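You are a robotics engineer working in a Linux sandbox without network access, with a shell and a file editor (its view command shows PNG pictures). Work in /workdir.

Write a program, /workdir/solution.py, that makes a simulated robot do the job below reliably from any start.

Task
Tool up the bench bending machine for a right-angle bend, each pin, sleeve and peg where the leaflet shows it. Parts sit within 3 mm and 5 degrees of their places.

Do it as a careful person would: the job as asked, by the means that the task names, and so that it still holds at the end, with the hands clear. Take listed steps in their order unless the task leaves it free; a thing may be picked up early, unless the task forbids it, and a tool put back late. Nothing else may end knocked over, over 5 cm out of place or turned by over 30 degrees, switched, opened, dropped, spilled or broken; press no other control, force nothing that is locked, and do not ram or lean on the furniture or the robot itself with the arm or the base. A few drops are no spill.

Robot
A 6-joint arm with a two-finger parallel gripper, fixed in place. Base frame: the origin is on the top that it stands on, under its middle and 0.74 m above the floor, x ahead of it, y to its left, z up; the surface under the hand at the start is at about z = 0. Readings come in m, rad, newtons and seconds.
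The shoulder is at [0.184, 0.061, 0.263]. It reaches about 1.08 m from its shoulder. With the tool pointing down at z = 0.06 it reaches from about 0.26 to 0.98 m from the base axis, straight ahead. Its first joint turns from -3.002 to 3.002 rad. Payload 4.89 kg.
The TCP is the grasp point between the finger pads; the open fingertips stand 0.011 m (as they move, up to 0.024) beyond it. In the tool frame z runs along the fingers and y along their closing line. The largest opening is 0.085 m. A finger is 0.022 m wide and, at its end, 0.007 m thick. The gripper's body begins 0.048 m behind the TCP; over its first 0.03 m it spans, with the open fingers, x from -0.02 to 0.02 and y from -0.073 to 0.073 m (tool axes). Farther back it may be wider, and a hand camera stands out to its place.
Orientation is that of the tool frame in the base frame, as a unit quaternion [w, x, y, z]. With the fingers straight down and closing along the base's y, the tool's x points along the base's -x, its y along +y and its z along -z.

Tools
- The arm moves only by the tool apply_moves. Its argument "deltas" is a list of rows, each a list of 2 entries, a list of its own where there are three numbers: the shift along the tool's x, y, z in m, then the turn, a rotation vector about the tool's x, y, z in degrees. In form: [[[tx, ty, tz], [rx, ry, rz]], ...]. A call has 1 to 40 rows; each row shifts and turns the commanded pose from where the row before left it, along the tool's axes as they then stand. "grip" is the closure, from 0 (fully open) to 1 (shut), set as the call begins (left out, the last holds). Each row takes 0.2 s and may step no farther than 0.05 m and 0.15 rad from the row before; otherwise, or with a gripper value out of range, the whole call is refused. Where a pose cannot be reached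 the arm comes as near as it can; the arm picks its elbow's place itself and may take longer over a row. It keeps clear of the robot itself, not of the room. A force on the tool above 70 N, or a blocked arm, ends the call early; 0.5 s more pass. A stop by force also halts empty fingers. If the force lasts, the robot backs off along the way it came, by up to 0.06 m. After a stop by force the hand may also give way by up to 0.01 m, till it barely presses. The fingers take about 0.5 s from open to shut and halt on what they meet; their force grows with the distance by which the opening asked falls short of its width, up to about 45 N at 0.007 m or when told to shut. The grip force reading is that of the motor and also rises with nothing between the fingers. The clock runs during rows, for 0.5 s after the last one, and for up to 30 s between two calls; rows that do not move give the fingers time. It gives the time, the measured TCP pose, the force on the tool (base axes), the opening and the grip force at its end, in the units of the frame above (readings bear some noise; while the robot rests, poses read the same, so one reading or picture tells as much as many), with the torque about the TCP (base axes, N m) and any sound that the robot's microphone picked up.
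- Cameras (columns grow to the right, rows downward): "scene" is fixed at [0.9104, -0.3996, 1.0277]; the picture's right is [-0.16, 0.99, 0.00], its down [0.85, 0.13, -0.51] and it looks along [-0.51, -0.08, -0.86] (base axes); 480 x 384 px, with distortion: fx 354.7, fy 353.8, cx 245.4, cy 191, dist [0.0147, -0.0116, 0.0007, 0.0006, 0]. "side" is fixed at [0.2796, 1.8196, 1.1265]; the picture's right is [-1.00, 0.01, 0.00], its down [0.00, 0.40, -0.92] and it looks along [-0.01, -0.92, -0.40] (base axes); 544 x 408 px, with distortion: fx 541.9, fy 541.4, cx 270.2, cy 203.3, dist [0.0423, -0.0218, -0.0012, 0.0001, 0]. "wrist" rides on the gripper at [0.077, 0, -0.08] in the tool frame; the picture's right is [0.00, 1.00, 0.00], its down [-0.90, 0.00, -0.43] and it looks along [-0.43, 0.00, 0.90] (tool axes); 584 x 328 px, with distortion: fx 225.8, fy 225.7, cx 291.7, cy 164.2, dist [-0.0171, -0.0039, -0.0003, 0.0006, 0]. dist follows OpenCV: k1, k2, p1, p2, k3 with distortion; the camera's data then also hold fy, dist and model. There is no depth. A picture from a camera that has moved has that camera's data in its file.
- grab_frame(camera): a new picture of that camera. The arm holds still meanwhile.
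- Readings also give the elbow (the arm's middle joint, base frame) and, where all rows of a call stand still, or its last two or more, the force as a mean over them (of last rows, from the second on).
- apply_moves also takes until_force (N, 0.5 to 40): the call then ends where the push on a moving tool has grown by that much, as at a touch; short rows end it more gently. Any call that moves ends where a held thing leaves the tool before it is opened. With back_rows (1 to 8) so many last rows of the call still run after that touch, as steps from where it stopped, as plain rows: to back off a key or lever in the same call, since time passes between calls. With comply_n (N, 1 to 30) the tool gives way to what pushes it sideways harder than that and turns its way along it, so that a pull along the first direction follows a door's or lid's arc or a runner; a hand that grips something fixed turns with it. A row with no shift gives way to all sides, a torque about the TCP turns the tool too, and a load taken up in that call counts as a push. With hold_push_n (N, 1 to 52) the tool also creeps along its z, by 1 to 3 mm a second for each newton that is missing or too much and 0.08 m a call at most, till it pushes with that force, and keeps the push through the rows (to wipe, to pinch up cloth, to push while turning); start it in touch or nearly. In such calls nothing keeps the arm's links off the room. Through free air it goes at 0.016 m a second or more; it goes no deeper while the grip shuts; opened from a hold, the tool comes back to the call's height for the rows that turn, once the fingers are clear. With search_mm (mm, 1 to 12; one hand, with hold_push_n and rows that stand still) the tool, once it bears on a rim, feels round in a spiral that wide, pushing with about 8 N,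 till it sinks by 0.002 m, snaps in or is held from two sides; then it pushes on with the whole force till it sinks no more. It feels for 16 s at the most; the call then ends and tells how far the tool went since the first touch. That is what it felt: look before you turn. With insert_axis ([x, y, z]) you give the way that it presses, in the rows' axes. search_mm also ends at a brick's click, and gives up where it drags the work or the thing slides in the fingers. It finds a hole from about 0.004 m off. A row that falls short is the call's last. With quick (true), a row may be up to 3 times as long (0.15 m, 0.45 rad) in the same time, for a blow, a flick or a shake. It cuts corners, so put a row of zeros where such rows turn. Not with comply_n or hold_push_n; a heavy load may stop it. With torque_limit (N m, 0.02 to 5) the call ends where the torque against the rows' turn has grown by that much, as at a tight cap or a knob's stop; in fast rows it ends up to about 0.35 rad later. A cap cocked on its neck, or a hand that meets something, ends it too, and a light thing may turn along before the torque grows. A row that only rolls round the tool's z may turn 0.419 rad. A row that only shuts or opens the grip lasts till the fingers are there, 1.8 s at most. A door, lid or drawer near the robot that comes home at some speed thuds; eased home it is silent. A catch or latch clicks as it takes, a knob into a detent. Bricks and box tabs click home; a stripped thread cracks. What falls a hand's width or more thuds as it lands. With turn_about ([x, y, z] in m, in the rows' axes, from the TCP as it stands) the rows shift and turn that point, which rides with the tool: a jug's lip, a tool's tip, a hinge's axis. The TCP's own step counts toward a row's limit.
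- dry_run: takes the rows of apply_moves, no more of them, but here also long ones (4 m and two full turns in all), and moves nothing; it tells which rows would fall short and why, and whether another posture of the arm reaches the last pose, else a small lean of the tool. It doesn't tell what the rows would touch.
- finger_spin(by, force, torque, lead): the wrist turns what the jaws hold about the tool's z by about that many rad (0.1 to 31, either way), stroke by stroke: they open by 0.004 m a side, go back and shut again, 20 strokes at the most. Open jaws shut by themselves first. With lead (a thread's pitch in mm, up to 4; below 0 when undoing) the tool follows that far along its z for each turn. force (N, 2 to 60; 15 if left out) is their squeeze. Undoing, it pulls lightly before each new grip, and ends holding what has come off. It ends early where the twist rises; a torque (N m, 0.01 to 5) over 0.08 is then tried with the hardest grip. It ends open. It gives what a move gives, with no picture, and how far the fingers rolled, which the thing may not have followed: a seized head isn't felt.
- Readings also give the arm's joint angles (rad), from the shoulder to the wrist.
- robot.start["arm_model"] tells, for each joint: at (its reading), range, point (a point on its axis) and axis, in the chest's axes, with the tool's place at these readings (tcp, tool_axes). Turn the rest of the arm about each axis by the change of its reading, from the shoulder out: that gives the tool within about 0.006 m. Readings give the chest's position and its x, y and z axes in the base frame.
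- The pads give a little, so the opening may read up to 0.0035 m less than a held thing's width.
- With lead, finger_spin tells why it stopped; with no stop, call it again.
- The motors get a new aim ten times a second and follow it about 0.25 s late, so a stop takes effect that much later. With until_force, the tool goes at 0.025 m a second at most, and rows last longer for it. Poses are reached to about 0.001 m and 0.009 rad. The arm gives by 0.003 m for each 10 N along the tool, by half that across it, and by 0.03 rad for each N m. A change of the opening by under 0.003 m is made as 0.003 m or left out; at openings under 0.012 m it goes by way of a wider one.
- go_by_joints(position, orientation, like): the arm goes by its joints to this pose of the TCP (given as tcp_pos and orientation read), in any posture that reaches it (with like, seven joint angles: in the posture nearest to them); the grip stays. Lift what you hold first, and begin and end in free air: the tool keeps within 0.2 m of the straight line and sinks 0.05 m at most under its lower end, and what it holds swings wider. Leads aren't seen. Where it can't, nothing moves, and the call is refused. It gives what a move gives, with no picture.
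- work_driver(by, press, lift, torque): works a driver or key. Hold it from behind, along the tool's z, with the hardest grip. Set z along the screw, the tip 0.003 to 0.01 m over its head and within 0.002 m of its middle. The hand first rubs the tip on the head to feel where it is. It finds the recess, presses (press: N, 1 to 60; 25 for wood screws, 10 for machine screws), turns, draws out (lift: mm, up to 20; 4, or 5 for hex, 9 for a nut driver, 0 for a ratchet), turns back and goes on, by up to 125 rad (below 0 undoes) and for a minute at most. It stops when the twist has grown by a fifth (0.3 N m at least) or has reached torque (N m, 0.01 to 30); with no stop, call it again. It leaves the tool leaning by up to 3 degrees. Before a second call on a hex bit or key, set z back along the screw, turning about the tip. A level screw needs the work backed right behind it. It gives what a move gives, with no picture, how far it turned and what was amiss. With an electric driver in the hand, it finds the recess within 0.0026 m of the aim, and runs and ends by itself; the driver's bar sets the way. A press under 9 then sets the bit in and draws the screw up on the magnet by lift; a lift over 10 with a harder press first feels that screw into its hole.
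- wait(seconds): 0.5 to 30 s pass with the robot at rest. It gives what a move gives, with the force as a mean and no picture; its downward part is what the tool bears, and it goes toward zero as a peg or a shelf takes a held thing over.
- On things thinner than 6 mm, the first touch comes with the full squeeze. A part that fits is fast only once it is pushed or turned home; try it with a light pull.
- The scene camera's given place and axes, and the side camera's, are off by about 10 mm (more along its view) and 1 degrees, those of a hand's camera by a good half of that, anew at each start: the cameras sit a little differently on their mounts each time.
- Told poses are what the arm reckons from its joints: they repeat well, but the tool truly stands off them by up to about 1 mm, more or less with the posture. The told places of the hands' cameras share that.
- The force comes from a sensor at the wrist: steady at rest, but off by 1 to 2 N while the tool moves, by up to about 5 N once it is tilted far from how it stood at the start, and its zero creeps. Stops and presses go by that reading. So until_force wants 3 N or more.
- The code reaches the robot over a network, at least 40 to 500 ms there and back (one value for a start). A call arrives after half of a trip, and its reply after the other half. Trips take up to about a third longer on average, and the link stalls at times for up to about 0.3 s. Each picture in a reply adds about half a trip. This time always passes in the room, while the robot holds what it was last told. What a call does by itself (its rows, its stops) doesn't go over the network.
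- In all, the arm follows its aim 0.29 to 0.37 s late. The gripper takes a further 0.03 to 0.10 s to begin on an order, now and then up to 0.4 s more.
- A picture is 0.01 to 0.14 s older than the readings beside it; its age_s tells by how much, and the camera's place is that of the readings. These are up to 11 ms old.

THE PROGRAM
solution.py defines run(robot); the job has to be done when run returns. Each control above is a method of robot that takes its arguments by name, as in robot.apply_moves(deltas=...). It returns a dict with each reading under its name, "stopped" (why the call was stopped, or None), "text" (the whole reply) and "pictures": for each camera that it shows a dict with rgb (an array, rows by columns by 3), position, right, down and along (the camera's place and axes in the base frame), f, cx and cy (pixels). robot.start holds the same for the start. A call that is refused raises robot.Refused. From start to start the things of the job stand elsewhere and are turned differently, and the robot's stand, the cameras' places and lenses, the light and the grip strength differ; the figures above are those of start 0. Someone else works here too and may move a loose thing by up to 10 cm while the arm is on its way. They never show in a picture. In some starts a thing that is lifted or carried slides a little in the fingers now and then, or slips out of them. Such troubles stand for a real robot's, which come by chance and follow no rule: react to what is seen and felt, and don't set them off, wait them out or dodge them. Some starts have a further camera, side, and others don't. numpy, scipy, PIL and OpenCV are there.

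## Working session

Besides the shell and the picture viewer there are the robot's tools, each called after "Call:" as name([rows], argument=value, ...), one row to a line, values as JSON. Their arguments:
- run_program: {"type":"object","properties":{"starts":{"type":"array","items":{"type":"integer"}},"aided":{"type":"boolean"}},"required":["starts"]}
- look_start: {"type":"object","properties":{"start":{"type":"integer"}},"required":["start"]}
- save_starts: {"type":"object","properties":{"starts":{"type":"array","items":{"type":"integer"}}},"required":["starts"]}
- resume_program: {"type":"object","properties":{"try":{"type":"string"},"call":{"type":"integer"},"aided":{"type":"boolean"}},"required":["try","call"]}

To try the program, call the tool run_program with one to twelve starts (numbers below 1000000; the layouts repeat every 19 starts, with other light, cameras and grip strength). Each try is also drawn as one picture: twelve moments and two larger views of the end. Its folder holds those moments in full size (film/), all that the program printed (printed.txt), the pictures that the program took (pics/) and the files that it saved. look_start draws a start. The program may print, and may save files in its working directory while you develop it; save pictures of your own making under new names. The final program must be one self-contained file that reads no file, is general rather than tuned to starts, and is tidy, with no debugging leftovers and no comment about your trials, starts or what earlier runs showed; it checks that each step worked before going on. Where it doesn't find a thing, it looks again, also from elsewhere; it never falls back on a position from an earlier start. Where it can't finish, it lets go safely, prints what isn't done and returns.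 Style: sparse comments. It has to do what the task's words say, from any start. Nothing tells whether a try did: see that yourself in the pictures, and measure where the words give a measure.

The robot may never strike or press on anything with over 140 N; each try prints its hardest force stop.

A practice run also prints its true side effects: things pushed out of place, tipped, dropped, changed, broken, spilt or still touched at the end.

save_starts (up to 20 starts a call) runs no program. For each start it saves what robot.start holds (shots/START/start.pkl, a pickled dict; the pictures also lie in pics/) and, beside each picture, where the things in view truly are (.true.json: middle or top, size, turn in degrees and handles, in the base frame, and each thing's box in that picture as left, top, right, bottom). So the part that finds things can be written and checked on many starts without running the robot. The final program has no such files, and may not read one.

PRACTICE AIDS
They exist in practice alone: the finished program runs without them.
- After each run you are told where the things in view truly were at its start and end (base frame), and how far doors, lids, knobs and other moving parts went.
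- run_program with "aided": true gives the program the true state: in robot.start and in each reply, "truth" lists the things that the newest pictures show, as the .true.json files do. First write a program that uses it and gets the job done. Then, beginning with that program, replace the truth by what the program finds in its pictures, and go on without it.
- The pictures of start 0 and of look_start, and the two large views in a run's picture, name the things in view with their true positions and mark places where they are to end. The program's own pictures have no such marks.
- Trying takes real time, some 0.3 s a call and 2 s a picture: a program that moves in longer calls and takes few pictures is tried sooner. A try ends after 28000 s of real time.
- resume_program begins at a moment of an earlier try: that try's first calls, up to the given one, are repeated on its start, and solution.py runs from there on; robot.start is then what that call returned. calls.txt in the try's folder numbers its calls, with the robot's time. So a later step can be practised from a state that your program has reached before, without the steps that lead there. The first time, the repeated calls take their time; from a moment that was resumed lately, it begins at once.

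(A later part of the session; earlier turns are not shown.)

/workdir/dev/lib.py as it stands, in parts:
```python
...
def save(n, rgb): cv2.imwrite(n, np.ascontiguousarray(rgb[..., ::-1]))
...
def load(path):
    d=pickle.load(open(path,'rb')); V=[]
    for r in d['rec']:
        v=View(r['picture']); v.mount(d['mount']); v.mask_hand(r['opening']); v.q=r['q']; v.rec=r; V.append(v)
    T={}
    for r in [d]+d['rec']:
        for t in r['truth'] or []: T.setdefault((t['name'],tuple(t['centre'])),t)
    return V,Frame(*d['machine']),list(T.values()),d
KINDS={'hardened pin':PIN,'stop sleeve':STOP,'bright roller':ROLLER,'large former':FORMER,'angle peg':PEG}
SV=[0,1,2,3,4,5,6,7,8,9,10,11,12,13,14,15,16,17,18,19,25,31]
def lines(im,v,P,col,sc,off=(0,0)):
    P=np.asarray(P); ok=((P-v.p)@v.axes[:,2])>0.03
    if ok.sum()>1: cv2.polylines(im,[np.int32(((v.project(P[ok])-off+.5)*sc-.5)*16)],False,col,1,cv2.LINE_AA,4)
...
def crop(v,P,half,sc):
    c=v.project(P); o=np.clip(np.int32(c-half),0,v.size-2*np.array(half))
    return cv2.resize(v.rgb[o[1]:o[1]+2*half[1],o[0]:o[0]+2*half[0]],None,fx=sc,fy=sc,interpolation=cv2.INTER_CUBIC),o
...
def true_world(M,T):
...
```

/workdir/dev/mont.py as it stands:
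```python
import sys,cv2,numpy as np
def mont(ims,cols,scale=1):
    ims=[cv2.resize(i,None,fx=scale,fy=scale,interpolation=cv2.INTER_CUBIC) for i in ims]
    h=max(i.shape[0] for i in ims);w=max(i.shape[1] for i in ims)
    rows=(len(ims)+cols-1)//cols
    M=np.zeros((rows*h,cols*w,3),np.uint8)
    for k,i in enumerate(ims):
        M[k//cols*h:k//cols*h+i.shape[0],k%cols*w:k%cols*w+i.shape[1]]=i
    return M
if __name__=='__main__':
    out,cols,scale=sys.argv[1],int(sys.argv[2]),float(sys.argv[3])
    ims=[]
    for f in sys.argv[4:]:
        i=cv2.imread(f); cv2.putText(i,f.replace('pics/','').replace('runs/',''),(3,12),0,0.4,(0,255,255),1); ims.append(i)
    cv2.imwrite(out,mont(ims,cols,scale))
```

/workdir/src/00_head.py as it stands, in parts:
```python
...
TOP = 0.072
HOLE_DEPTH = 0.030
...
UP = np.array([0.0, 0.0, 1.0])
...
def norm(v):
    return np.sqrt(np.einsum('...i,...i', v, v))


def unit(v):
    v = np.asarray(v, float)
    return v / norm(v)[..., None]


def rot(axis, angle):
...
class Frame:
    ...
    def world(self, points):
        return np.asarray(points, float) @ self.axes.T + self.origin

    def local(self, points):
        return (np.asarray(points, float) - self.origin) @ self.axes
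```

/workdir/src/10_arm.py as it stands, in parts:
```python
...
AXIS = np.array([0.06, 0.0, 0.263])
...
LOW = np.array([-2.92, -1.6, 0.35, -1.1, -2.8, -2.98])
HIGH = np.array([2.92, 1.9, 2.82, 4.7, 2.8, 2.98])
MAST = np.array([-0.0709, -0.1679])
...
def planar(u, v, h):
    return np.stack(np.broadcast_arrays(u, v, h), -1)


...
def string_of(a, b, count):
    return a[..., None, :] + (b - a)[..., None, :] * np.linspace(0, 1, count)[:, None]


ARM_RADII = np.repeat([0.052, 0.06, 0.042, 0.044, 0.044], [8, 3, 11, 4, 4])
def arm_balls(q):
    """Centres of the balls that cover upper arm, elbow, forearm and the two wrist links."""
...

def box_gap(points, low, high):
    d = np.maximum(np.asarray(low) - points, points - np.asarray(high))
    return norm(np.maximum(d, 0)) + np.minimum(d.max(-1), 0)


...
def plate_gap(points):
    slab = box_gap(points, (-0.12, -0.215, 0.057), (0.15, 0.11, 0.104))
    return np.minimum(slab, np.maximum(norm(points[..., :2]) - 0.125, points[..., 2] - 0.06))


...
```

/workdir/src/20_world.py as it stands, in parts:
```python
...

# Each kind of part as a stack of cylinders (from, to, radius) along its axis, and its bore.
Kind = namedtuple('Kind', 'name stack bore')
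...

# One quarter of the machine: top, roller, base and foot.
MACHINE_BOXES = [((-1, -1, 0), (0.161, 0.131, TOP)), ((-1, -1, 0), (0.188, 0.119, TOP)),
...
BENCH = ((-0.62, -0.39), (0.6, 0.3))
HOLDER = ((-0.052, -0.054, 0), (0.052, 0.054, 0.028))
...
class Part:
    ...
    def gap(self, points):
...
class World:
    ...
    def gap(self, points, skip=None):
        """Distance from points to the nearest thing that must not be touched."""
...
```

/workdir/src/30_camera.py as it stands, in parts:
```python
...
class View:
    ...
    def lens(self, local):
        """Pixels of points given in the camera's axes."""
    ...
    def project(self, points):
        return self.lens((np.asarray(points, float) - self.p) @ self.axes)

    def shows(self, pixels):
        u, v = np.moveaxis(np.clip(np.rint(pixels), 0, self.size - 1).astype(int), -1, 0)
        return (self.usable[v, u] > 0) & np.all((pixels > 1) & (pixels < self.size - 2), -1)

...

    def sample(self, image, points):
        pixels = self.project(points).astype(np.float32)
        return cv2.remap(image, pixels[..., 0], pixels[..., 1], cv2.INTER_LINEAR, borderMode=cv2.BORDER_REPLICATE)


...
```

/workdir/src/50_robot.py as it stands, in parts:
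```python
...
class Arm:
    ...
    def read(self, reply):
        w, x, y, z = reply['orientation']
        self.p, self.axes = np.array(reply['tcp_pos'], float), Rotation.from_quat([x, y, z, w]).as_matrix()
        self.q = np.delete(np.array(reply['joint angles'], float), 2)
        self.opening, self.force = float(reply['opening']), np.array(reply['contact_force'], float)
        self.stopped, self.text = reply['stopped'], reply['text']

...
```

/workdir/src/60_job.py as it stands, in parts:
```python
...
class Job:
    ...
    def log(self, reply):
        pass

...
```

View /workdir/tmp/m.png

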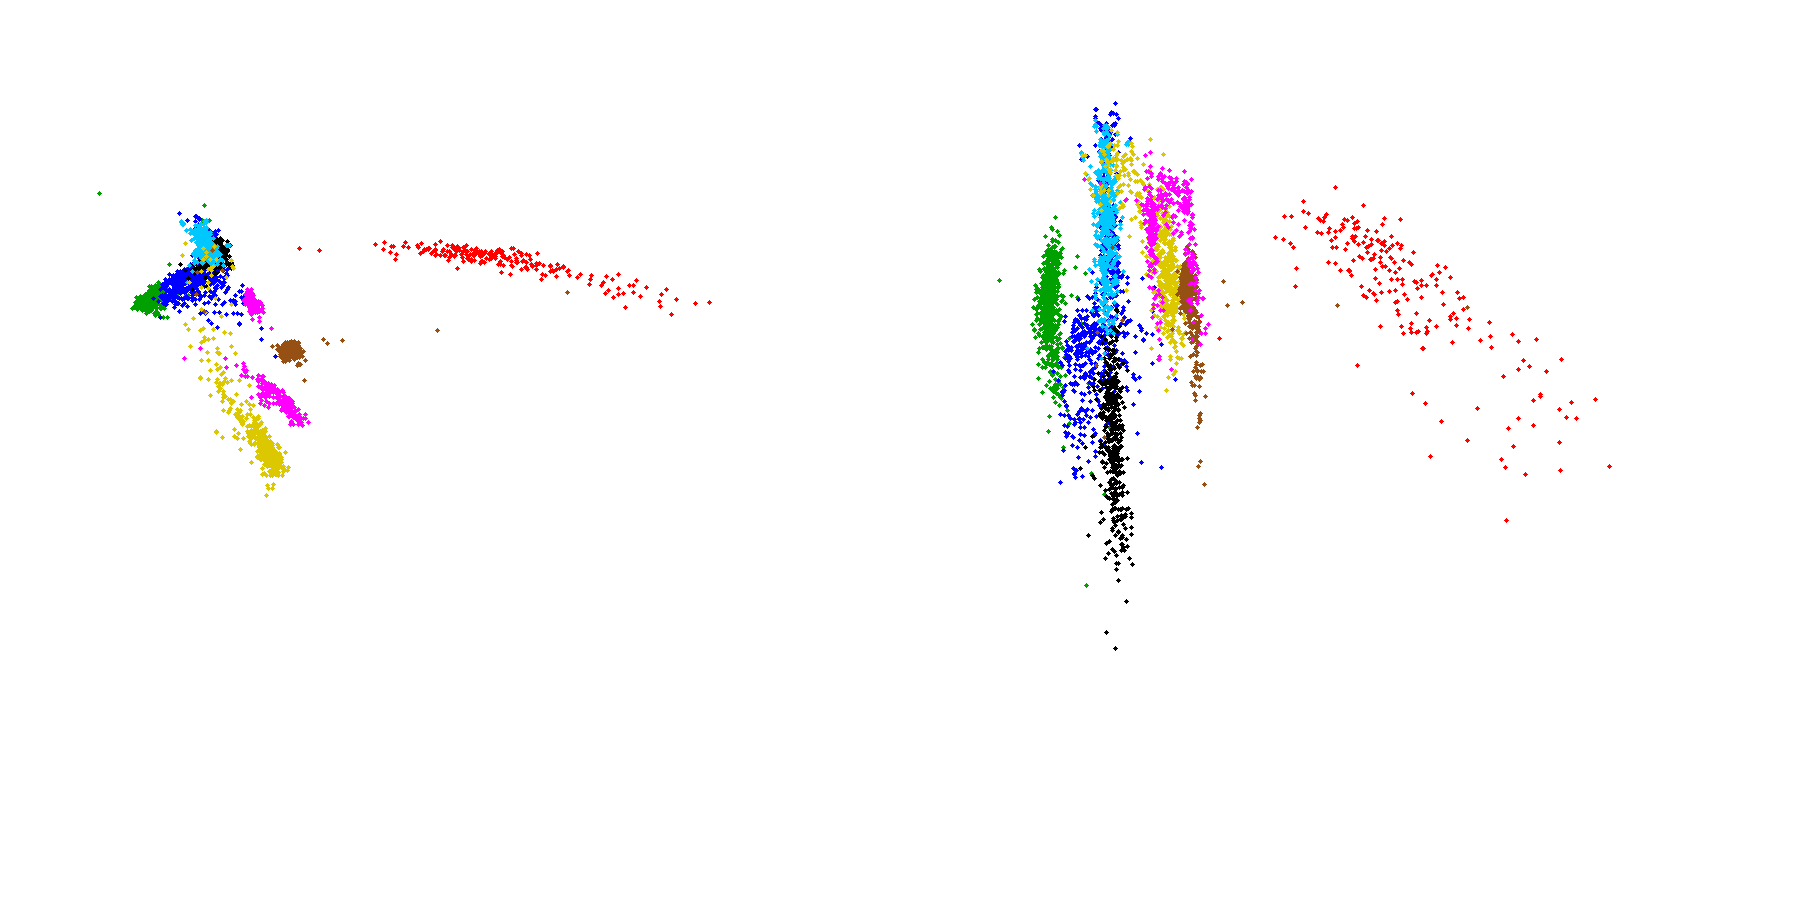

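```bash
cd /workdir && cat > tmp/a4.py <<'E'
exec(open('dev/lib.py').read())
for s in SV[:19]:
    V,M,T,d=load(f'tmp/sv{s}.pkl'); w=true_world(M,T)
    odd=[(t['name'][-6:],t['centre'][2],t['tilt']) for t in T if t['name'] in KINDS and (t['tilt'] or abs(t['centre'][2]-KINDS[t['name']].stack[-1][1])>.0005)]
    L=M.local([p.centre for p in w.parts])
    print(s,len(V),len(w.parts),odd,'leaf',w.leaflet and (M.local(w.leaflet.origin)[:2].round(2).tolist(),round(np.degrees((w.leaflet.yaw-M.yaw+np.pi)%(2*np.pi)-np.pi))),'box',L.min(0)[:2].round(2),L.max(0)[:2].round(2))
E
python3 tmp/a4.py
```

```text
0 8 7 [] leaf ([0.39, 0.16], -7) box [-0.42 -0.22] [0.28 0.07]
1 8 7 [] leaf ([0.35, 0.17], -4) box [-0.41 -0.19] [0.33 0.09]
2 9 7 [('ed pin', 0.043, 0), ('le peg', 0.03, 0)] leaf ([0.42, 0.16], 8) box [-0.42 -0.25] [0.37 0.06]
3 8 7 [('le peg', 0.03, 0)] leaf ([0.42, 0.13], 6) box [-0.33 -0.22] [0.33 0.03]
4 8 7 [('ed pin', 0.043, 0), ('le peg', 0.024, 180)] leaf ([0.31, 0.19], -1) box [-0.34 -0.17] [0.29 0.05]
5 9 7 [] leaf ([0.33, 0.17], 5) box [-0.35 -0.21] [0.35 0.09]
6 8 7 [('le peg', 0.03, 0)] leaf ([0.29, 0.13], -11) box [-0.4 -0.3] [0.35 0.06]
7 9 7 [] leaf ([0.35, 0.14], -7) box [-0.32 -0.3 ] [0.39 0.07]
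8 9 7 [('ed pin', 0.043, 0)] leaf ([0.34, 0.18], -1) box [-0.44 -0.19] [0.41 0.1 ]
9 9 7 [] leaf ([0.42, 0.17], 4) box [-0.43 -0.25] [0.32 0.1 ]
10 10 7 [('ed pin', 0.01, 90), ('le peg', 0.024, 180)] leaf ([0.38, 0.16], -8) box [-0.25 -0.23] [0.38 0.1 ]
11 8 7 [('ed pin', 0.043, 0), ('le peg', 0.03, 3)] leaf ([0.4, 0.17], -5) box [-0.33 -0.26] [0.34 0.07]
12 9 7 [('le peg', 0.011, 90)] leaf ([0.36, 0.16], -2) box [-0.36 -0.24] [0.37 0.05]
13 9 7 [('le peg', 0.03, 0)] leaf ([0.4, 0.18], 0) box [-0.31 -0.2 ] [0.26 0.12]
14 8 7 [('ed pin', 0.043, 0)] leaf ([0.36, 0.15], 1) box [-0.37 -0.27] [0.36 0.09]
15 9 7 [('le peg', 0.028, 0)] leaf ([0.32, 0.19], 0) box [-0.31 -0.28] [0.29 0.12]
16 9 7 [('ed pin', 0.043, 0)] leaf ([0.42, 0.16], 8) box [-0.43 -0.28] [0.29 0.04]
17 10 7 [('ed pin', 0.043, 0), ('le peg', 0.011, 90)] leaf ([0.35, 0.17], 0) box [-0.37 -0.21] [0.32 0.11]
18 8 7 [('le peg', 0.011, 90)] leaf ([0.38, 0.13], -14) box [-0.32 -0.25] [0.36 0.04]
```

```bash
cd /workdir && python3 - <<'E'
import re
p='src/20_world.py'; s=open(p).read()
old=s[s.index("# Each kind of part"):s.index("# One quarter")]
new='''# A kind of part: a stack of cylinders (from, to, radius) along its axis, its bore, and its
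# colour against the bench's (logs of red over green, blue over green, brightness) with the spread.
Kind = namedtuple('Kind', 'name stack bore tint spread')
PIN = Kind('pin', ((-0.039, 0.039, 0.010),), 0, (0.15, 0.08, 0), (0.055, 0.09, 0.7))
STOP = Kind('stop sleeve', ((-0.019, 0.019, 0.019),), 0.011, (0.17, 0.12, -0.65), (0.05, 0.06, 0.3))
ROLLER = Kind('bright roller', ((-0.015, 0.015, 0.019),), 0.011, (0.15, 0.13, 0.3), (0.05, 0.07, 0.35))
FORMER = Kind('large former', ((-0.015, 0.015, 0.029),), 0.011, (0.29, -0.36, 0.2), (0.08, 0.14, 0.7))
PEG = Kind('angle peg', ((-0.024, -0.002, 0.004), (-0.002, 0.005, 0.008), (0.005, 0.024, 0.011)), 0,
           (1.1, 0.07, 0), (0.3, 0.15, 0.9))

'''
s=s.replace(old,new); open(p,'w').write(s)
p='src/10_arm.py'; s=open(p).read()
s=s.replace("HIGH = np.array([2.92, 1.9, 2.82,","HIGH = np.array([2.92, 1.9, 2.74,"); open(p,'w').write(s)
p='src/30_camera.py'; s=open(p).read()
s=s.replace('''    def sample(self, image, points):
        pixels = self.project(points).astype(np.float32)
        return cv2.remap(image, pixels[..., 0], pixels[..., 1], cv2.INTER_LINEAR, borderMode=cv2.BORDER_REPLICATE)
''','''    def mask_arm(self, q):
        self.q = q
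        centres, radii = body_balls(q)
        local = (centres - self.p) @ self.axes
        ahead = local[:, 2] > np.maximum(radii, 0.5 * norm(local))
        for pixel, size in zip(self.lens(local[ahead]), (radii * norm(local) / local[:, 2] ** 2)[ahead] * self.focal[0]):
            cv2.circle(self.usable, np.int32(pixel).tolist(), int(size), 0, -1)

    def rays(self, size):
        u, v = np.meshgrid(*[(np.arange(n) + 0.5) * full / n - 0.5 for n, full in zip(size, self.size)])
        flat = cv2.undistortPoints((np.dstack([u, v]).reshape(-1, 1, 2) - self.middle) / self.focal, np.eye(3), self.dist)
        return unit(planar(flat[:, 0, 0], flat[:, 0, 1], 1)) @ self.axes.T

    def sample(self, image, points):
        return pick_pixels(image, self.project(points))


def pick_pixels(image, pixels):
    """The image's values between its pixels; zero outside of it."""
    flat = pixels.reshape(-1, 2).astype(np.float32)
    padded = np.concatenate([flat, np.zeros((1000 - len(flat) % 1000, 2), np.float32)]).reshape(-1, 1000, 2)
    values = cv2.remap(image, padded, None, cv2.INTER_LINEAR)
    return values.reshape(-1, *image.shape[2:])[:len(flat)].reshape(pixels.shape[:-1] + image.shape[2:])
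''')
open(p,'w').write(s)
p='src/10_arm.py'; s=open(p).read()
s=s.replace('''def box_gap(points''','''def body_balls(q):
    """Centres and radii of balls over all of the robot that can stand in a camera's way."""
    fixed = [string_of(np.r_[MAST, 0.11], np.r_[MAST, 1.0], 30), string_of(AXIS - 0.16 * UP, AXIS + 0.02 * UP, 5),
             AXIS + rot(Z, q[0])[:, 1] * [[0.08], [0.15]]]
    return np.vstack([arm_balls(q)] + fixed), np.r_[ARM_RADII, np.repeat([0.032, 0.072, 0.065], [30, 5, 2])]


def box_gap(points''')
open(p,'w').write(s)
E
cat > src/40_parts.py <<'E'
# ---------------------------------------------------------------- finding things

WOOD, PAPER = ((0.37, -0.14, 0), (0.04, 0.04, 0.5)), ((0.16, 0.13, 0.45), (0.05, 0.06, 0.35))


def tints(rgb):
    red, green, blue = cv2.split(np.log(cv2.GaussianBlur(rgb.astype(np.float32), (0, 0), 0.7) + 10))
    return cv2.merge([red - green, blue - green, (red + green + blue) / 3])


def bench_tint(views, machine):
    spots = machine.world(planar(np.arange(-0.45, 0.45, 0.02), np.arange(-0.33, 0.2, 0.02)[:, None], 0).reshape(-1, 3))
    spots = spots[np.any(np.abs(machine.local(spots)[:, :2]) > (0.24, 0.18), 1) & (plate_gap(spots) > 0.08)]
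    return np.median(np.vstack([view.sample(tints(view.rgb), spots)[view.shows(view.project(spots))] for view in views]), 0)


def likeness(colours, tint, spread):
    return 1 / (1 + (norm((colours - np.float32(tint)) / np.float32(spread)) / 2) ** 4)


def edge_fields(colours):
    """Doubled direction of the edges, whatever their contrast: a broad field and a sharp one."""
    gx, gy = (cv2.Sobel(colours, cv2.CV_32F, k, 1 - k) for k in (1, 0))
    noise = np.maximum(np.median(np.hypot(gx, gy)[::3, ::3], (0, 1)), 0.02) * np.float32([1, 1, 1.3])
    gx, gy = gx / noise, gy / noise
    tensor = cv2.merge([(gx * gx - gy * gy).sum(2), (2 * gx * gy).sum(2), (gx * gx + gy * gy).sum(2)])
    broad = cv2.GaussianBlur(tensor, (0, 0), 1)
    return (broad[..., :2] / (broad[..., 2:] + 12),
            tensor[..., :2] / (cv2.dilate(tensor[..., 2], np.ones((3, 3))) + cv2.blur(tensor[..., 2], (7, 7)) / 4 + 20)[..., None])


def march(world, origins, rays):
    """How far each ray runs before it meets something."""
    depth, going = np.zeros(len(rays)), np.arange(len(rays))
    origins = np.broadcast_to(origins, rays.shape)
    for _ in range(45):
        gaps = world.gap(origins[going] + rays[going] * depth[going, None]) + 0.0005
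        depth[going] += np.clip(gaps * 1.1, -0.01, 0.1)
        going = going[(np.abs(gaps) > 0.0004) & (depth[going] < 0.9)]
    return depth


def outline(kind, centres, axes, eye, count):
    """Short strokes along the rims and flanks of parts, and which of them face the eye."""
    along = np.einsum('ni,ni->n', eye - centres, axes)[:, None]
    off = eye - centres - along * axes + 1e-9
    out, toward = norm(off)[:, None], unit(off)
    rows = []
    for low, high, radius in kind.stack:
        flank = np.arccos(np.minimum(radius / out, 1))
        angles = (np.arange(round(count * np.sqrt(radius / 0.02))) + 0.5)[None]
        angles = angles * 2 * np.pi / angles.size
        for end, facing in ((low, along < low), (high, along > high)):
            rows.append((radius, angles, end, 1, facing | (np.cos(angles) > np.cos(flank))))
            if kind.bore:
                rows.append((kind.bore, angles[:, ::2], end, 1, facing))
        heights = np.linspace(low, high, 3 + int(count * (high - low) / 0.08))[None, 1:-1]
        rows += [(radius, side * flank, heights, 0, out > radius) for side in (1, -1)]
    radius, angle, height, rim, seen = (np.concatenate(column, 1) for column in zip(*[np.broadcast_arrays(*row) for row in rows]))
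    cos, sin = np.cos(angle), np.sin(angle)
    for _, high, wider in kind.stack[1:]:
        low = _
        share = np.clip((np.where(along > height, low, high) - height) / (along - height), 0, 1)
        behind = np.hypot(radius * cos * (1 - share) + out * share, radius * sin * (1 - share)) < wider
        seen = seen & ~(behind & (radius < wider) & (along > low))
    basis = np.stack([toward, np.cross(axes, toward), axes], 1)
    points = centres[:, None] + planar(radius * cos, radius * sin, height) @ basis
    return points, planar(-sin * rim, cos * rim, 1 - rim) @ basis, seen


def skin(kind, centres, axes, eye):
    """Points of parts that show their colour."""
    low, high, radius = kind.stack[-1]
    if not kind.bore:
        return centres[:, None] + np.linspace(low + 0.004, high - 0.004, 4)[:, None] * axes[:, None]
    toward = unit(np.cross(axes, eye - centres + 1e-9))
    ring = np.stack([toward, -toward, np.cross(toward, axes), np.cross(axes, toward)], 1) * (radius + kind.bore) / 2
    end = np.clip(np.einsum('ni,ni->n', unit(eye - centres), axes) * 3, -1, 1) * (high - 0.002)
    return (centres + end[:, None] * axes)[:, None] + ring


def climb(score, start, spread, rng, rounds=8, count=80):
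    """Random search that narrows in on the best scoring values."""
    best, shape = np.array(start, float), np.diag(np.square(spread))
    for _ in range(rounds):
        tries = best + np.r_[[0 * best], rng.normal(size=(count, len(best))) @ np.linalg.cholesky(shape).T]
        elite = tries[np.argsort(-score(tries))[:count // 8]]
        weights = 0.7 ** np.arange(len(elite))
        best = np.average(elite, 0, weights)
        shape = 0.25 * shape + 0.75 * (elite - best).T * weights @ (elite - best) / weights.sum()
    return best


class Finder:
    """Matches shapes and colours in a few pictures, leaving out what known things hide."""

    def __init__(self, views, world, bench):
        self.views, self.world, self.rng = views, world, np.random.default_rng(0)
        self.colours, self.edges = [], []
        for view in views:
            colours, size = tints(view.rgb) - np.float32(bench), view.size // 3
            depth = march(world, view.p, view.rays(size)).reshape(size[::-1]).astype(np.float32)
            depth = cv2.resize(depth, view.size.tolist()) * view.usable
            self.colours.append(np.dstack([colours, depth]))
            self.edges.append([np.dstack([field, depth]) for field in edge_fields(colours)])

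    def colour(self, points_for, tint, spread):
        """Likeness at the points, averaged over the pictures that show them, and how many do."""
        total, count = 0, 0
        for view, image in zip(self.views, self.colours):
            points = points_for(view.p)
            values = view.sample(image, points)
            shown = norm(points - view.p) < values[..., 3] + 0.005
            total, count = total + shown * likeness(values[..., :3], tint, spread), count + shown
        return total / (count + 0.2), count

    def strokes(self, strokes_for, sharp):
        """How well strokes lie on edges, from 0 to 1."""
        total, count, full = 0, 0, 0
        for view, fields in zip(self.views, self.edges):
            points, directions, seen = strokes_for(view.p)
            local, pointing = (points - view.p) @ view.axes, directions @ view.axes
            dx, dy = np.moveaxis(pointing[..., :2] * local[..., 2:] - local[..., :2] * pointing[..., 2:], -1, 0)
            values, far = pick_pixels(fields[sharp], view.lens(local)), norm(local)
            weight = seen * (far < values[..., 2] + 0.005) / (far + 0.05) ** 2
            fit = (values[..., 0] * (dy * dy - dx * dx) - values[..., 1] * 2 * dx * dy) / (dx * dx + dy * dy + 1e-12)
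            total, count = total + (weight * fit).sum(1), count + weight.sum(1)
            full = np.maximum(full, (seen / (far + 0.05) ** 2).sum(1))
        return total / (count + 0.25 * full)

    def shape(self, kind, centres, axes, sharp=1, count=20):
        return self.strokes(lambda eye: outline(kind, centres, axes, eye, count), sharp)

    def hue(self, kind, centres, axes):
        like, count = self.colour(lambda eye: skin(kind, centres, axes, eye), kind.tint, kind.spread)
        return (like * count).sum(1) / (count.sum(1) + 0.01)
E
cat > tmp/a5.py <<'E'
exec(open('dev/lib.py').read())
from collections import defaultdict
S=defaultdict(list)
for s in SV[:10]:
    V,M,T,d=load(f'tmp/sv{s}.pkl'); w=true_world(M,T); parts=w.parts; w.parts=[]
    for v in V: v.mask_arm(v.q)
    t=time.time(); F=Finder(V,w,bench_tint(V,M)); t1=time.time()-t
    out=''
    for p in sorted(parts,key=lambda p:p.kind.name):
        a=(p.kind,p.centre[None],p.axis[None])
        out+=' %s %.2f %.2f %.2f |'%(p.kind.name[-4:],F.shape(*a,0)[0],F.shape(*a,1)[0],F.hue(*a)[0])
    print(s,'%.1f'%t1,out)
v=V[3]; f=F.edges[3]
def show(f): 
    h=(np.degrees(np.arctan2(f[...,1],f[...,0]))%360/2).astype(np.uint8); return cv2.cvtColor(np.dstack([h,h*0+200,np.uint8(np.clip(np.hypot(f[...,0],f[...,1]),0,1)*255)]),cv2.COLOR_HSV2RGB)
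save('tmp/m.png',mont([v.rgb,show(f[0]),show(f[1]),np.uint8(np.dstack([f[0][...,2]*300]*3).clip(0,255))],2,1.4))
E
python3 tmp/a5.py
```

```text
0 0.6   peg 0.62 0.44 0.92 | ller 0.71 0.48 0.89 | rmer 0.82 0.55 0.75 | pin 0.65 0.44 0.70 | pin 0.64 0.43 0.66 | pin 0.63 0.43 0.69 | eeve 0.77 0.45 0.89 |
1 0.9   peg 0.69 0.49 0.87 | ller 0.68 0.47 0.92 | rmer 0.80 0.52 0.73 | pin 0.57 0.34 0.65 | pin 0.55 0.36 0.70 | pin 0.47 0.32 0.72 | eeve 0.75 0.45 0.90 |
2 0.8   peg 0.74 0.53 0.92 | ller 0.70 0.49 0.96 | rmer 0.87 0.57 0.90 | pin 0.62 0.40 0.72 | pin 0.69 0.49 0.57 | pin 0.52 0.40 0.57 | eeve 0.80 0.50 0.77 |
3 0.5   peg 0.76 0.53 0.93 | ller 0.72 0.49 0.91 | rmer 0.87 0.61 0.86 | pin 0.59 0.38 0.74 | pin 0.65 0.42 0.66 | pin 0.61 0.40 0.76 | eeve 0.75 0.45 0.86 |
4 0.8   peg 0.38 0.23 0.83 | ller 0.74 0.54 0.94 | rmer 0.83 0.54 0.94 | pin 0.63 0.40 0.55 | pin 0.64 0.43 0.79 | pin 0.55 0.41 0.54 | eeve 0.74 0.42 0.77 |
5 0.8   peg 0.63 0.40 0.93 | ller 0.62 0.36 0.88 | rmer 0.82 0.52 0.94 | pin 0.52 0.28 0.79 | pin 0.56 0.33 0.71 | pin 0.50 0.29 0.71 | eeve 0.72 0.43 0.92 |
6 0.5   peg 0.74 0.52 0.90 | ller 0.72 0.47 0.93 | rmer 0.81 0.50 0.84 | pin 0.70 0.47 0.69 | pin 0.71 0.48 0.63 | pin 0.66 0.45 0.77 | eeve 0.71 0.50 0.82 |
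7 0.7   peg 0.60 0.45 0.92 | ller 0.68 0.48 0.90 | rmer 0.82 0.55 0.90 | pin 0.58 0.38 0.55 | pin 0.60 0.40 0.54 | pin 0.56 0.39 0.63 | eeve 0.75 0.49 0.88 |
8 0.6   peg 0.63 0.46 0.92 | ller 0.71 0.51 0.90 | rmer 0.88 0.56 0.91 | pin 0.66 0.45 0.48 | pin 0.55 0.39 0.64 | pin 0.57 0.40 0.58 | eeve 0.80 0.51 0.88 |
9 0.7   peg 0.62 0.43 0.93 | ller 0.77 0.54 0.96 | rmer 0.84 0.52 0.88 | pin 0.70 0.45 0.79 | pin 0.71 0.45 0.62 | pin 0.62 0.41 0.69 | eeve 0.80 0.50 0.87 |
```

View /workdir/tmp/m.png

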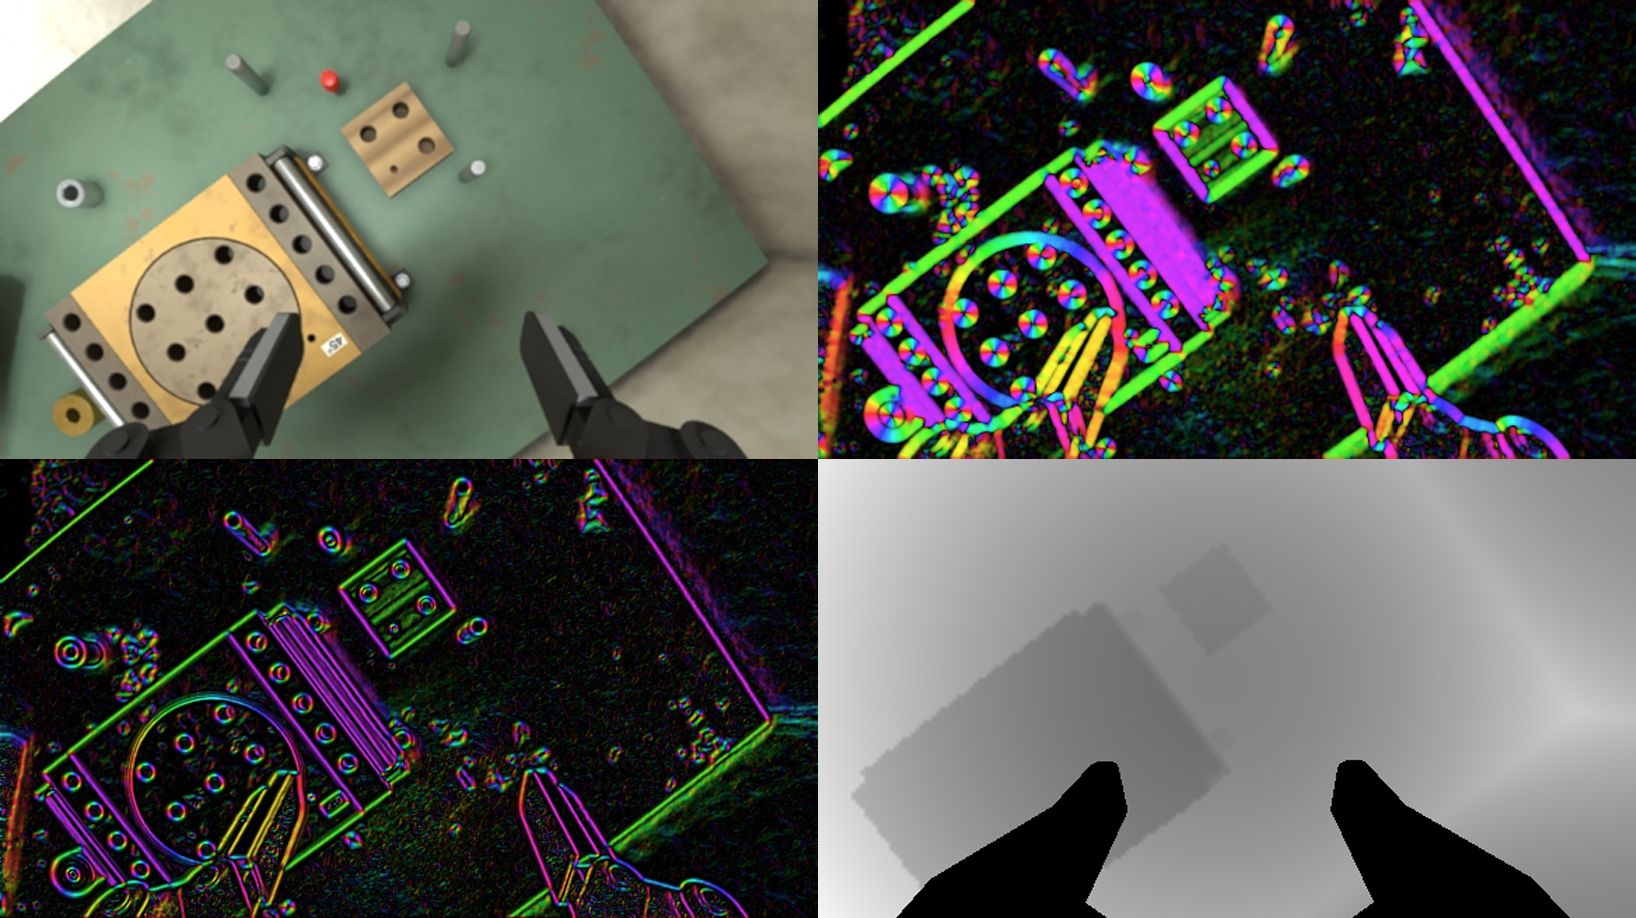

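```bash
cd /workdir && cat >> src/40_parts.py <<'E'

    def merit(self, part):
        args = part.kind, part.centre[None], part.axis[None]
        return float(self.shape(*args)[0] * np.sqrt(self.hue(*args)[0]))

    def fit(self, part, shifts, turns=(), reach=1.0):
        """The part, shifted and turned along the given vectors until its outline fits best."""
        shifts, turns = np.reshape(shifts, (-1, 3)), np.reshape(turns, (-1, 3))

        def posed(x):
            return part.centre + x[:, :len(shifts)] @ shifts, unit(part.axis + np.cross(x[:, len(shifts):] @ turns, part.axis))

        x = np.zeros(len(shifts) + len(turns))
        for sharp, spread in ((0, reach), (1, 0.25)):
            x = climb(lambda x: self.shape(part.kind, *posed(x), sharp, 16 + 12 * sharp) - 0.004 * norm(x / reach) ** 2,
                      x, spread + 0 * x, self.rng, 3 + len(x), 16 * len(x) + 16)
        centres, axes = posed(x[None])
        return Part(part.kind, centres[0], axes[0])

    def refit(self, part):
        """Fits a part in space, and sets it square if it stands or lies plainly on something."""
        side = unit(np.cross(part.axis, [0.02, 0.01, 1]))
        part = self.fit(part, 0.003 * np.eye(3), 0.12 * np.array([side, np.cross(side, part.axis)]))
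        level = abs(part.axis[2]) < 0.5
        axis = unit(part.axis * ([1, 1, 0] if level else UP))
        floors = np.array([0, HOLDER[1][2], TOP] + ([] if level else [0.004, 0.006, TOP - HOLE_DEPTH, TOP - 0.022]))
        off = floors + (part.radius if level else part.half) - part.centre[2]
        if axis @ part.axis > 0.97 and np.abs(off).min() < 0.005:
            plain = Part(part.kind, part.centre + off[np.argmin(np.abs(off))] * UP, axis)
            plain = self.fit(plain, 0.002 * np.eye(3)[:2], [0.06 * UP] * int(level))
            if self.merit(plain) > 0.93 * self.merit(part):
                return plain
        return part

    def seek(self, kind):
        """The likeliest part of a kind, wherever and however it rests: (merit, part)."""
        machine, (low, high), step = self.world.machine, BENCH, 0.004
        spots = machine.world(planar(np.arange(low[0], high[0], step), np.arange(low[1], high[1], step)[:, None], 0))
        floor = 0.15 - march(self.world, spots.reshape(-1, 3) + 0.15 * UP, np.tile(-UP, (spots[..., 0].size, 1)))
        floor = np.float32(floor.reshape(spots.shape[:2]) + 0.0005)
        half, radius = kind.stack[-1][1:]
        like = np.max([self.colour(lambda eye: spots + (floor + h)[..., None] * UP, kind.tint, kind.spread)[0]
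                       for h in (0.01, min(2 * half - 0.008, 0.04))], 0)
        blobs = cv2.GaussianBlur(like, (0, 0), 0.6 * radius / step) - 0.8 * cv2.GaussianBlur(like, (0, 0), 2.5 * radius / step)
        best = np.argsort(-(blobs * (floor < 0.11)).ravel())[:700]
        centres, axes = resting_poses(kind, spots.reshape(-1, 3)[best], lambda at: pick_pixels(floor, (machine.local(at)[..., :2] - low) / step))
        scores = np.sqrt(self.hue(kind, centres, axes))
        keep = np.argsort(-scores - 0.1 * (np.abs(axes[:, 2]) > 0.99))[:3000]
        centres, axes = centres[keep], axes[keep]
        scores, found = scores[keep] * self.shape(kind, centres, axes, 0, 12), []
        for _ in range(3):
            k = np.argmax(scores)
            found.append(self.refit(Part(kind, centres[k], axes[k])))
            scores[(norm(centres - centres[k]) < 0.025) & (axes @ axes[k] > 0.6)] = 0
            if scores.max() < 0.6 * self.merit(found[0]) / 0.65:
                break
        return max(((self.merit(part), part) for part in found), key=lambda pair: pair[0])


def resting_poses(kind, spots, floor):
    """Ways for a part to stand, lie or lean over the spots: centres and axes."""
    half, radius = kind.stack[-1][1:]
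    slopes = {PIN: (0, 0.4, 0.9), PEG: (0, 0.7, -0.7)}.get(kind, (0, 0.8))
    axes = [UP] + [-UP] * (kind is PEG)
    for slope in slopes:
        headings = np.arange(0, 2 * np.pi if slope or kind is PEG else np.pi, 0.2618 if kind is PIN else 0.5236)
        axes += list(planar(np.cos(headings) * np.cos(slope), np.sin(headings) * np.cos(slope), np.sin(slope)))
    axes, spots = np.tile(axes, (len(spots), 1)), np.repeat(spots, len(axes), 0)
    line = np.linspace(-half, half, 5)[:, None] * axes[:, None]
    ground = floor(spots[:, None] + 0.9 * line)
    centres = spots + ((ground - line[..., 2]).max(1) + radius * norm(axes[:, :2]))[:, None] * UP
    plain = (np.abs(axes[:, 2]) < 0.01) | (np.abs(axes[:, 2]) > 0.99)
    propped = plain | (np.ptp(ground, axis=1) > 0.008) | (kind is not PIN)
    sunk = (np.abs(axes[:, 2]) > 0.99) & (ground[:, 2] > 0.02)
    return np.vstack([centres[propped], centres[sunk] - 0.025 * UP]), np.vstack([axes[propped], axes[sunk]])
E
cat > tmp/a6.py <<'E'
exec(open('dev/lib.py').read())
def err(p,parts):
    t=min([q for q in parts if q.kind is p.kind],key=lambda q:norm(q.centre-p.centre))
    c=p.axis@t.axis
    return '%.1f/%d'%(norm(t.centre-p.centre)*1000,np.degrees(np.arccos(min(1,abs(c) if p.kind is not PEG or abs(t.axis[2])<.5 else c))))
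for s in map(int,sys.argv[1:]):
    V,M,T,d=load(f'tmp/sv{s}.pkl'); w=true_world(M,T); parts=w.parts; w.parts=[]
    for v in V: v.mask_arm(v.q)
    b=bench_tint(V,M); out=''; t=time.time()
    for k in (FORMER,PEG,STOP,ROLLER,PIN,PIN,PIN):
        m,p=Finder(V,w,b).seek(k); w.parts.append(p); out+=' %s %.2f %s |'%(k.name[-4:],m,err(p,parts))
    t=time.time()-t
    F=Finder(V,w,b); out+=' FP '+' '.join('%.2f'%F.seek(k)[0] for k in (FORMER,PEG,STOP,ROLLER,PIN))
    print(s,'%.0fs'%t,out,flush=True)
E
export OMP_NUM_THREADS=1 OPENBLAS_NUM_THREADS=1; (python3 tmp/a6.py 0 2 4 6 8 10 > tmp/o1 2>&1 &  python3 tmp/a6.py 1 3 5 11 12 17 > tmp/o2 2>&1; wait); cat tmp/o1 tmp/o2
```

```text
0 16s  rmer 0.48 0.6/0 |  peg 0.44 1.1/0 | eeve 0.26 364.1/0 | ller 0.46 0.1/0 | pin 0.37 0.7/0 | pin 0.43 268.3/8 | pin 0.35 0.4/0 | FP 0.48 0.21 0.26 0.48 0.30
2 16s  rmer 0.54 0.4/0 |  peg 0.51 2.1/0 | eeve 0.48 1.3/0 | ller 0.50 0.9/0 | pin 0.45 834.9/55 | pin 0.34 0.7/0 | pin 0.34 805.1/31 | FP 0.53 0.52 0.26 0.51 0.23
4 14s  rmer 0.54 1.0/0 |  peg 0.22 1.4/0 | eeve 0.48 3.1/4 | ller 0.54 0.3/0 | pin 0.39 0.9/0 | pin 0.38 798.4/31 | pin 0.29 770.6/46 | FP 0.54 0.11 0.18 0.55 0.28
6 13s  rmer 0.47 0.8/0 |  peg 0.50 2.0/0 | eeve 0.47 0.6/0 | ller 0.47 0.8/0 | pin 0.41 0.8/0 | pin 0.40 0.6/0 | pin 0.36 735.0/73 | FP 0.45 0.22 0.17 0.49 0.34
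8 14s  rmer 0.55 0.9/0 |  peg 0.45 0.6/0 | eeve 0.49 0.7/0 | ller 0.49 0.3/0 | pin 0.34 800.3/33 | pin 0.29 760.8/57 | pin 0.33 413.0/88 | FP 0.54 0.24 0.44 0.51 0.32
10 19s  rmer 0.52 0.4/0 |  peg 0.26 0.5/0 | eeve 0.18 365.5/87 | ller 0.49 0.4/0 | pin 0.39 0.6/0 | pin 0.38 5.9/11 | pin 0.32 793.8/67 | FP 0.52 0.33 0.16 0.50 0.35
1 15s  rmer 0.47 1.1/0 |  peg 0.47 5.5/6 | eeve 0.45 1.5/0 | ller 0.47 0.9/0 | pin 0.28 736.8/35 | pin 0.34 785.2/72 | pin 0.34 778.6/80 | FP 0.45 0.52 0.17 0.50 0.28
3 15s  rmer 0.57 0.1/0 |  peg 0.51 0.5/0 | eeve 0.44 1.0/0 | ller 0.48 0.7/0 | pin 0.36 0.9/0 | pin 0.35 0.6/0 | pin 0.33 0.3/0 | FP 0.56 0.16 0.35 0.50 0.32
5 14s  rmer 0.53 1.3/0 |  peg 0.42 5.5/3 | eeve 0.48 1.8/0 | ller 0.42 2.0/0 | pin 0.32 2.2/0 | pin 0.37 827.9/89 | pin 0.31 1.4/0 | FP 0.53 0.46 0.23 0.16 0.34
11 15s  rmer 0.55 0.8/0 |  peg 0.45 2.3/0 | eeve 0.47 1.4/0 | ller 0.54 0.9/0 | pin 0.40 796.4/37 | pin 0.37 835.2/71 | pin 0.40 766.4/38 | FP 0.55 0.49 0.29 0.54 0.37
12 14s  rmer 0.29 607.1/14 |  peg 0.27 1.2/9 | eeve 0.42 1.2/0 | ller 0.47 0.8/0 | pin 0.31 853.7/33 | pin 0.24 769.5/89 | pin 0.24 449.9/88 | FP 0.20 0.16 0.15 0.48 0.17
17 17s  rmer 0.53 4.8/0 |  peg 0.29 1.7/0 | eeve 0.46 3.6/1 | ller 0.41 0.9/0 | pin 0.30 0.6/0 | pin 0.29 0.6/0 | pin 0.28 4.1/0 | FP 0.53 0.11 0.12 0.47 0.33
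```

```bash
cd /workdir && cat >> dev/lib.py <<'E'
def draw(im,v,p,col,sc=1,off=(0,0)):
    P,D,seen=outline(p.kind,p.centre[None],p.axis[None],v.p,28)
    for a,b in zip(P[0][seen[0]],D[0][seen[0]]): lines(im,v,[a-.001*b,a+.001*b],col,sc,off)
def shots(V,p,n=4,half=32,sc=4,others=()):
    vs=sorted([v for v in V if v.shows(v.project(p.centre)) and (p.centre-v.p)@v.axes[:,2]>0],key=lambda v:norm(v.p-p.centre))[:n]; out=[]
    for v in vs:
        im,o=crop(v,p.centre,(half,half),sc); im=im.copy(); draw(im,v,p,(255,0,255),sc,o)
        for q in others: draw(im,v,q,(0,255,255),sc,o)
        out.append(im)
    return out+[np.zeros((2*half*sc,2*half*sc,3),np.uint8)]*(n-len(out))
def err(p,parts):
    t=min([q for q in parts if q.kind is p.kind],key=lambda q:norm(q.centre-p.centre))
    c=p.axis@t.axis
    return '%.1f/%d'%(norm(t.centre-p.centre)*1000,np.degrees(np.arccos(min(1,abs(c) if p.kind is not PEG or abs(t.axis[2])<.5 else c))))
E
cat > tmp/a7.py <<'E'
exec(open('dev/lib.py').read())
ims=[]
for s,k in ((0,STOP),(2,PIN),(8,PIN),(12,FORMER),(17,FORMER),(1,PEG)):
    V,M,T,d=load(f'tmp/sv{s}.pkl'); w=true_world(M,T); parts=w.parts; w.parts=[p for p in parts if p.kind is not k]
    for v in V: v.mask_arm(v.q)
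    F=Finder(V,w,bench_tint(V,M)); m,p=F.seek(k); t=min([q for q in parts if q.kind is k],key=lambda q:norm(q.centre-p.centre))
    print(s,m,M.local(p.centre),p.axis,'true',F.merit(t),t.centre,M.local(t.centre),plate_gap(t.centre))
    ims+=shots(V,p,3)+shots(V,t,3)
save('tmp/m.png',mont(ims,6))
E
python3 tmp/a7.py
```

```text
0 0.25841379540729553 [ 0.4676 -0.2929  0.019 ] [0. 0. 1.] true 0.4234184488279489 [ 0.023 -0.245  0.019] [0.2838 0.0214 0.019 ] 0.04841487374764082
2 0.44744748318857475 [0.5477 0.177  0.036 ] [ 0.8065 -0.1617  0.5688] true 0.3720530024130579 [ 0.576 -0.491  0.039] [-0.2189 -0.1539  0.039 ] 0.5079133784416393
8 0.34423424341032377 [0.5193 0.1944 0.0794] [ 0.5198 -0.165   0.8382] true 0.31598449232384 [ 0.539 -0.465  0.039] [-0.1836 -0.1862  0.039 ] 0.46275803612687266
12 0.2917168725585425 [-0.3719  0.0094  0.0092] [ 0.0892 -0.2274  0.9697] true 0.37454591726894265 [0.275 0.134 0.015] [0.2353 0.0052 0.015 ] 0.13403357788255899
17 0.4928128389195327 [ 0.2876 -0.0836  0.015 ] [0. 0. 1.] true 0.48407308388937376 [ 0.027 -0.28   0.015] [ 0.2878 -0.0831  0.015 ] 0.07738862965578344
1 0.4700315364471936 [-0.2408  0.054   0.0189] [0.0383 0.1077 0.9934] true 0.45585879965977727 [ 0.25  -0.833  0.024] [-0.2402  0.052   0.024 ] 0.6269074891879981
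```

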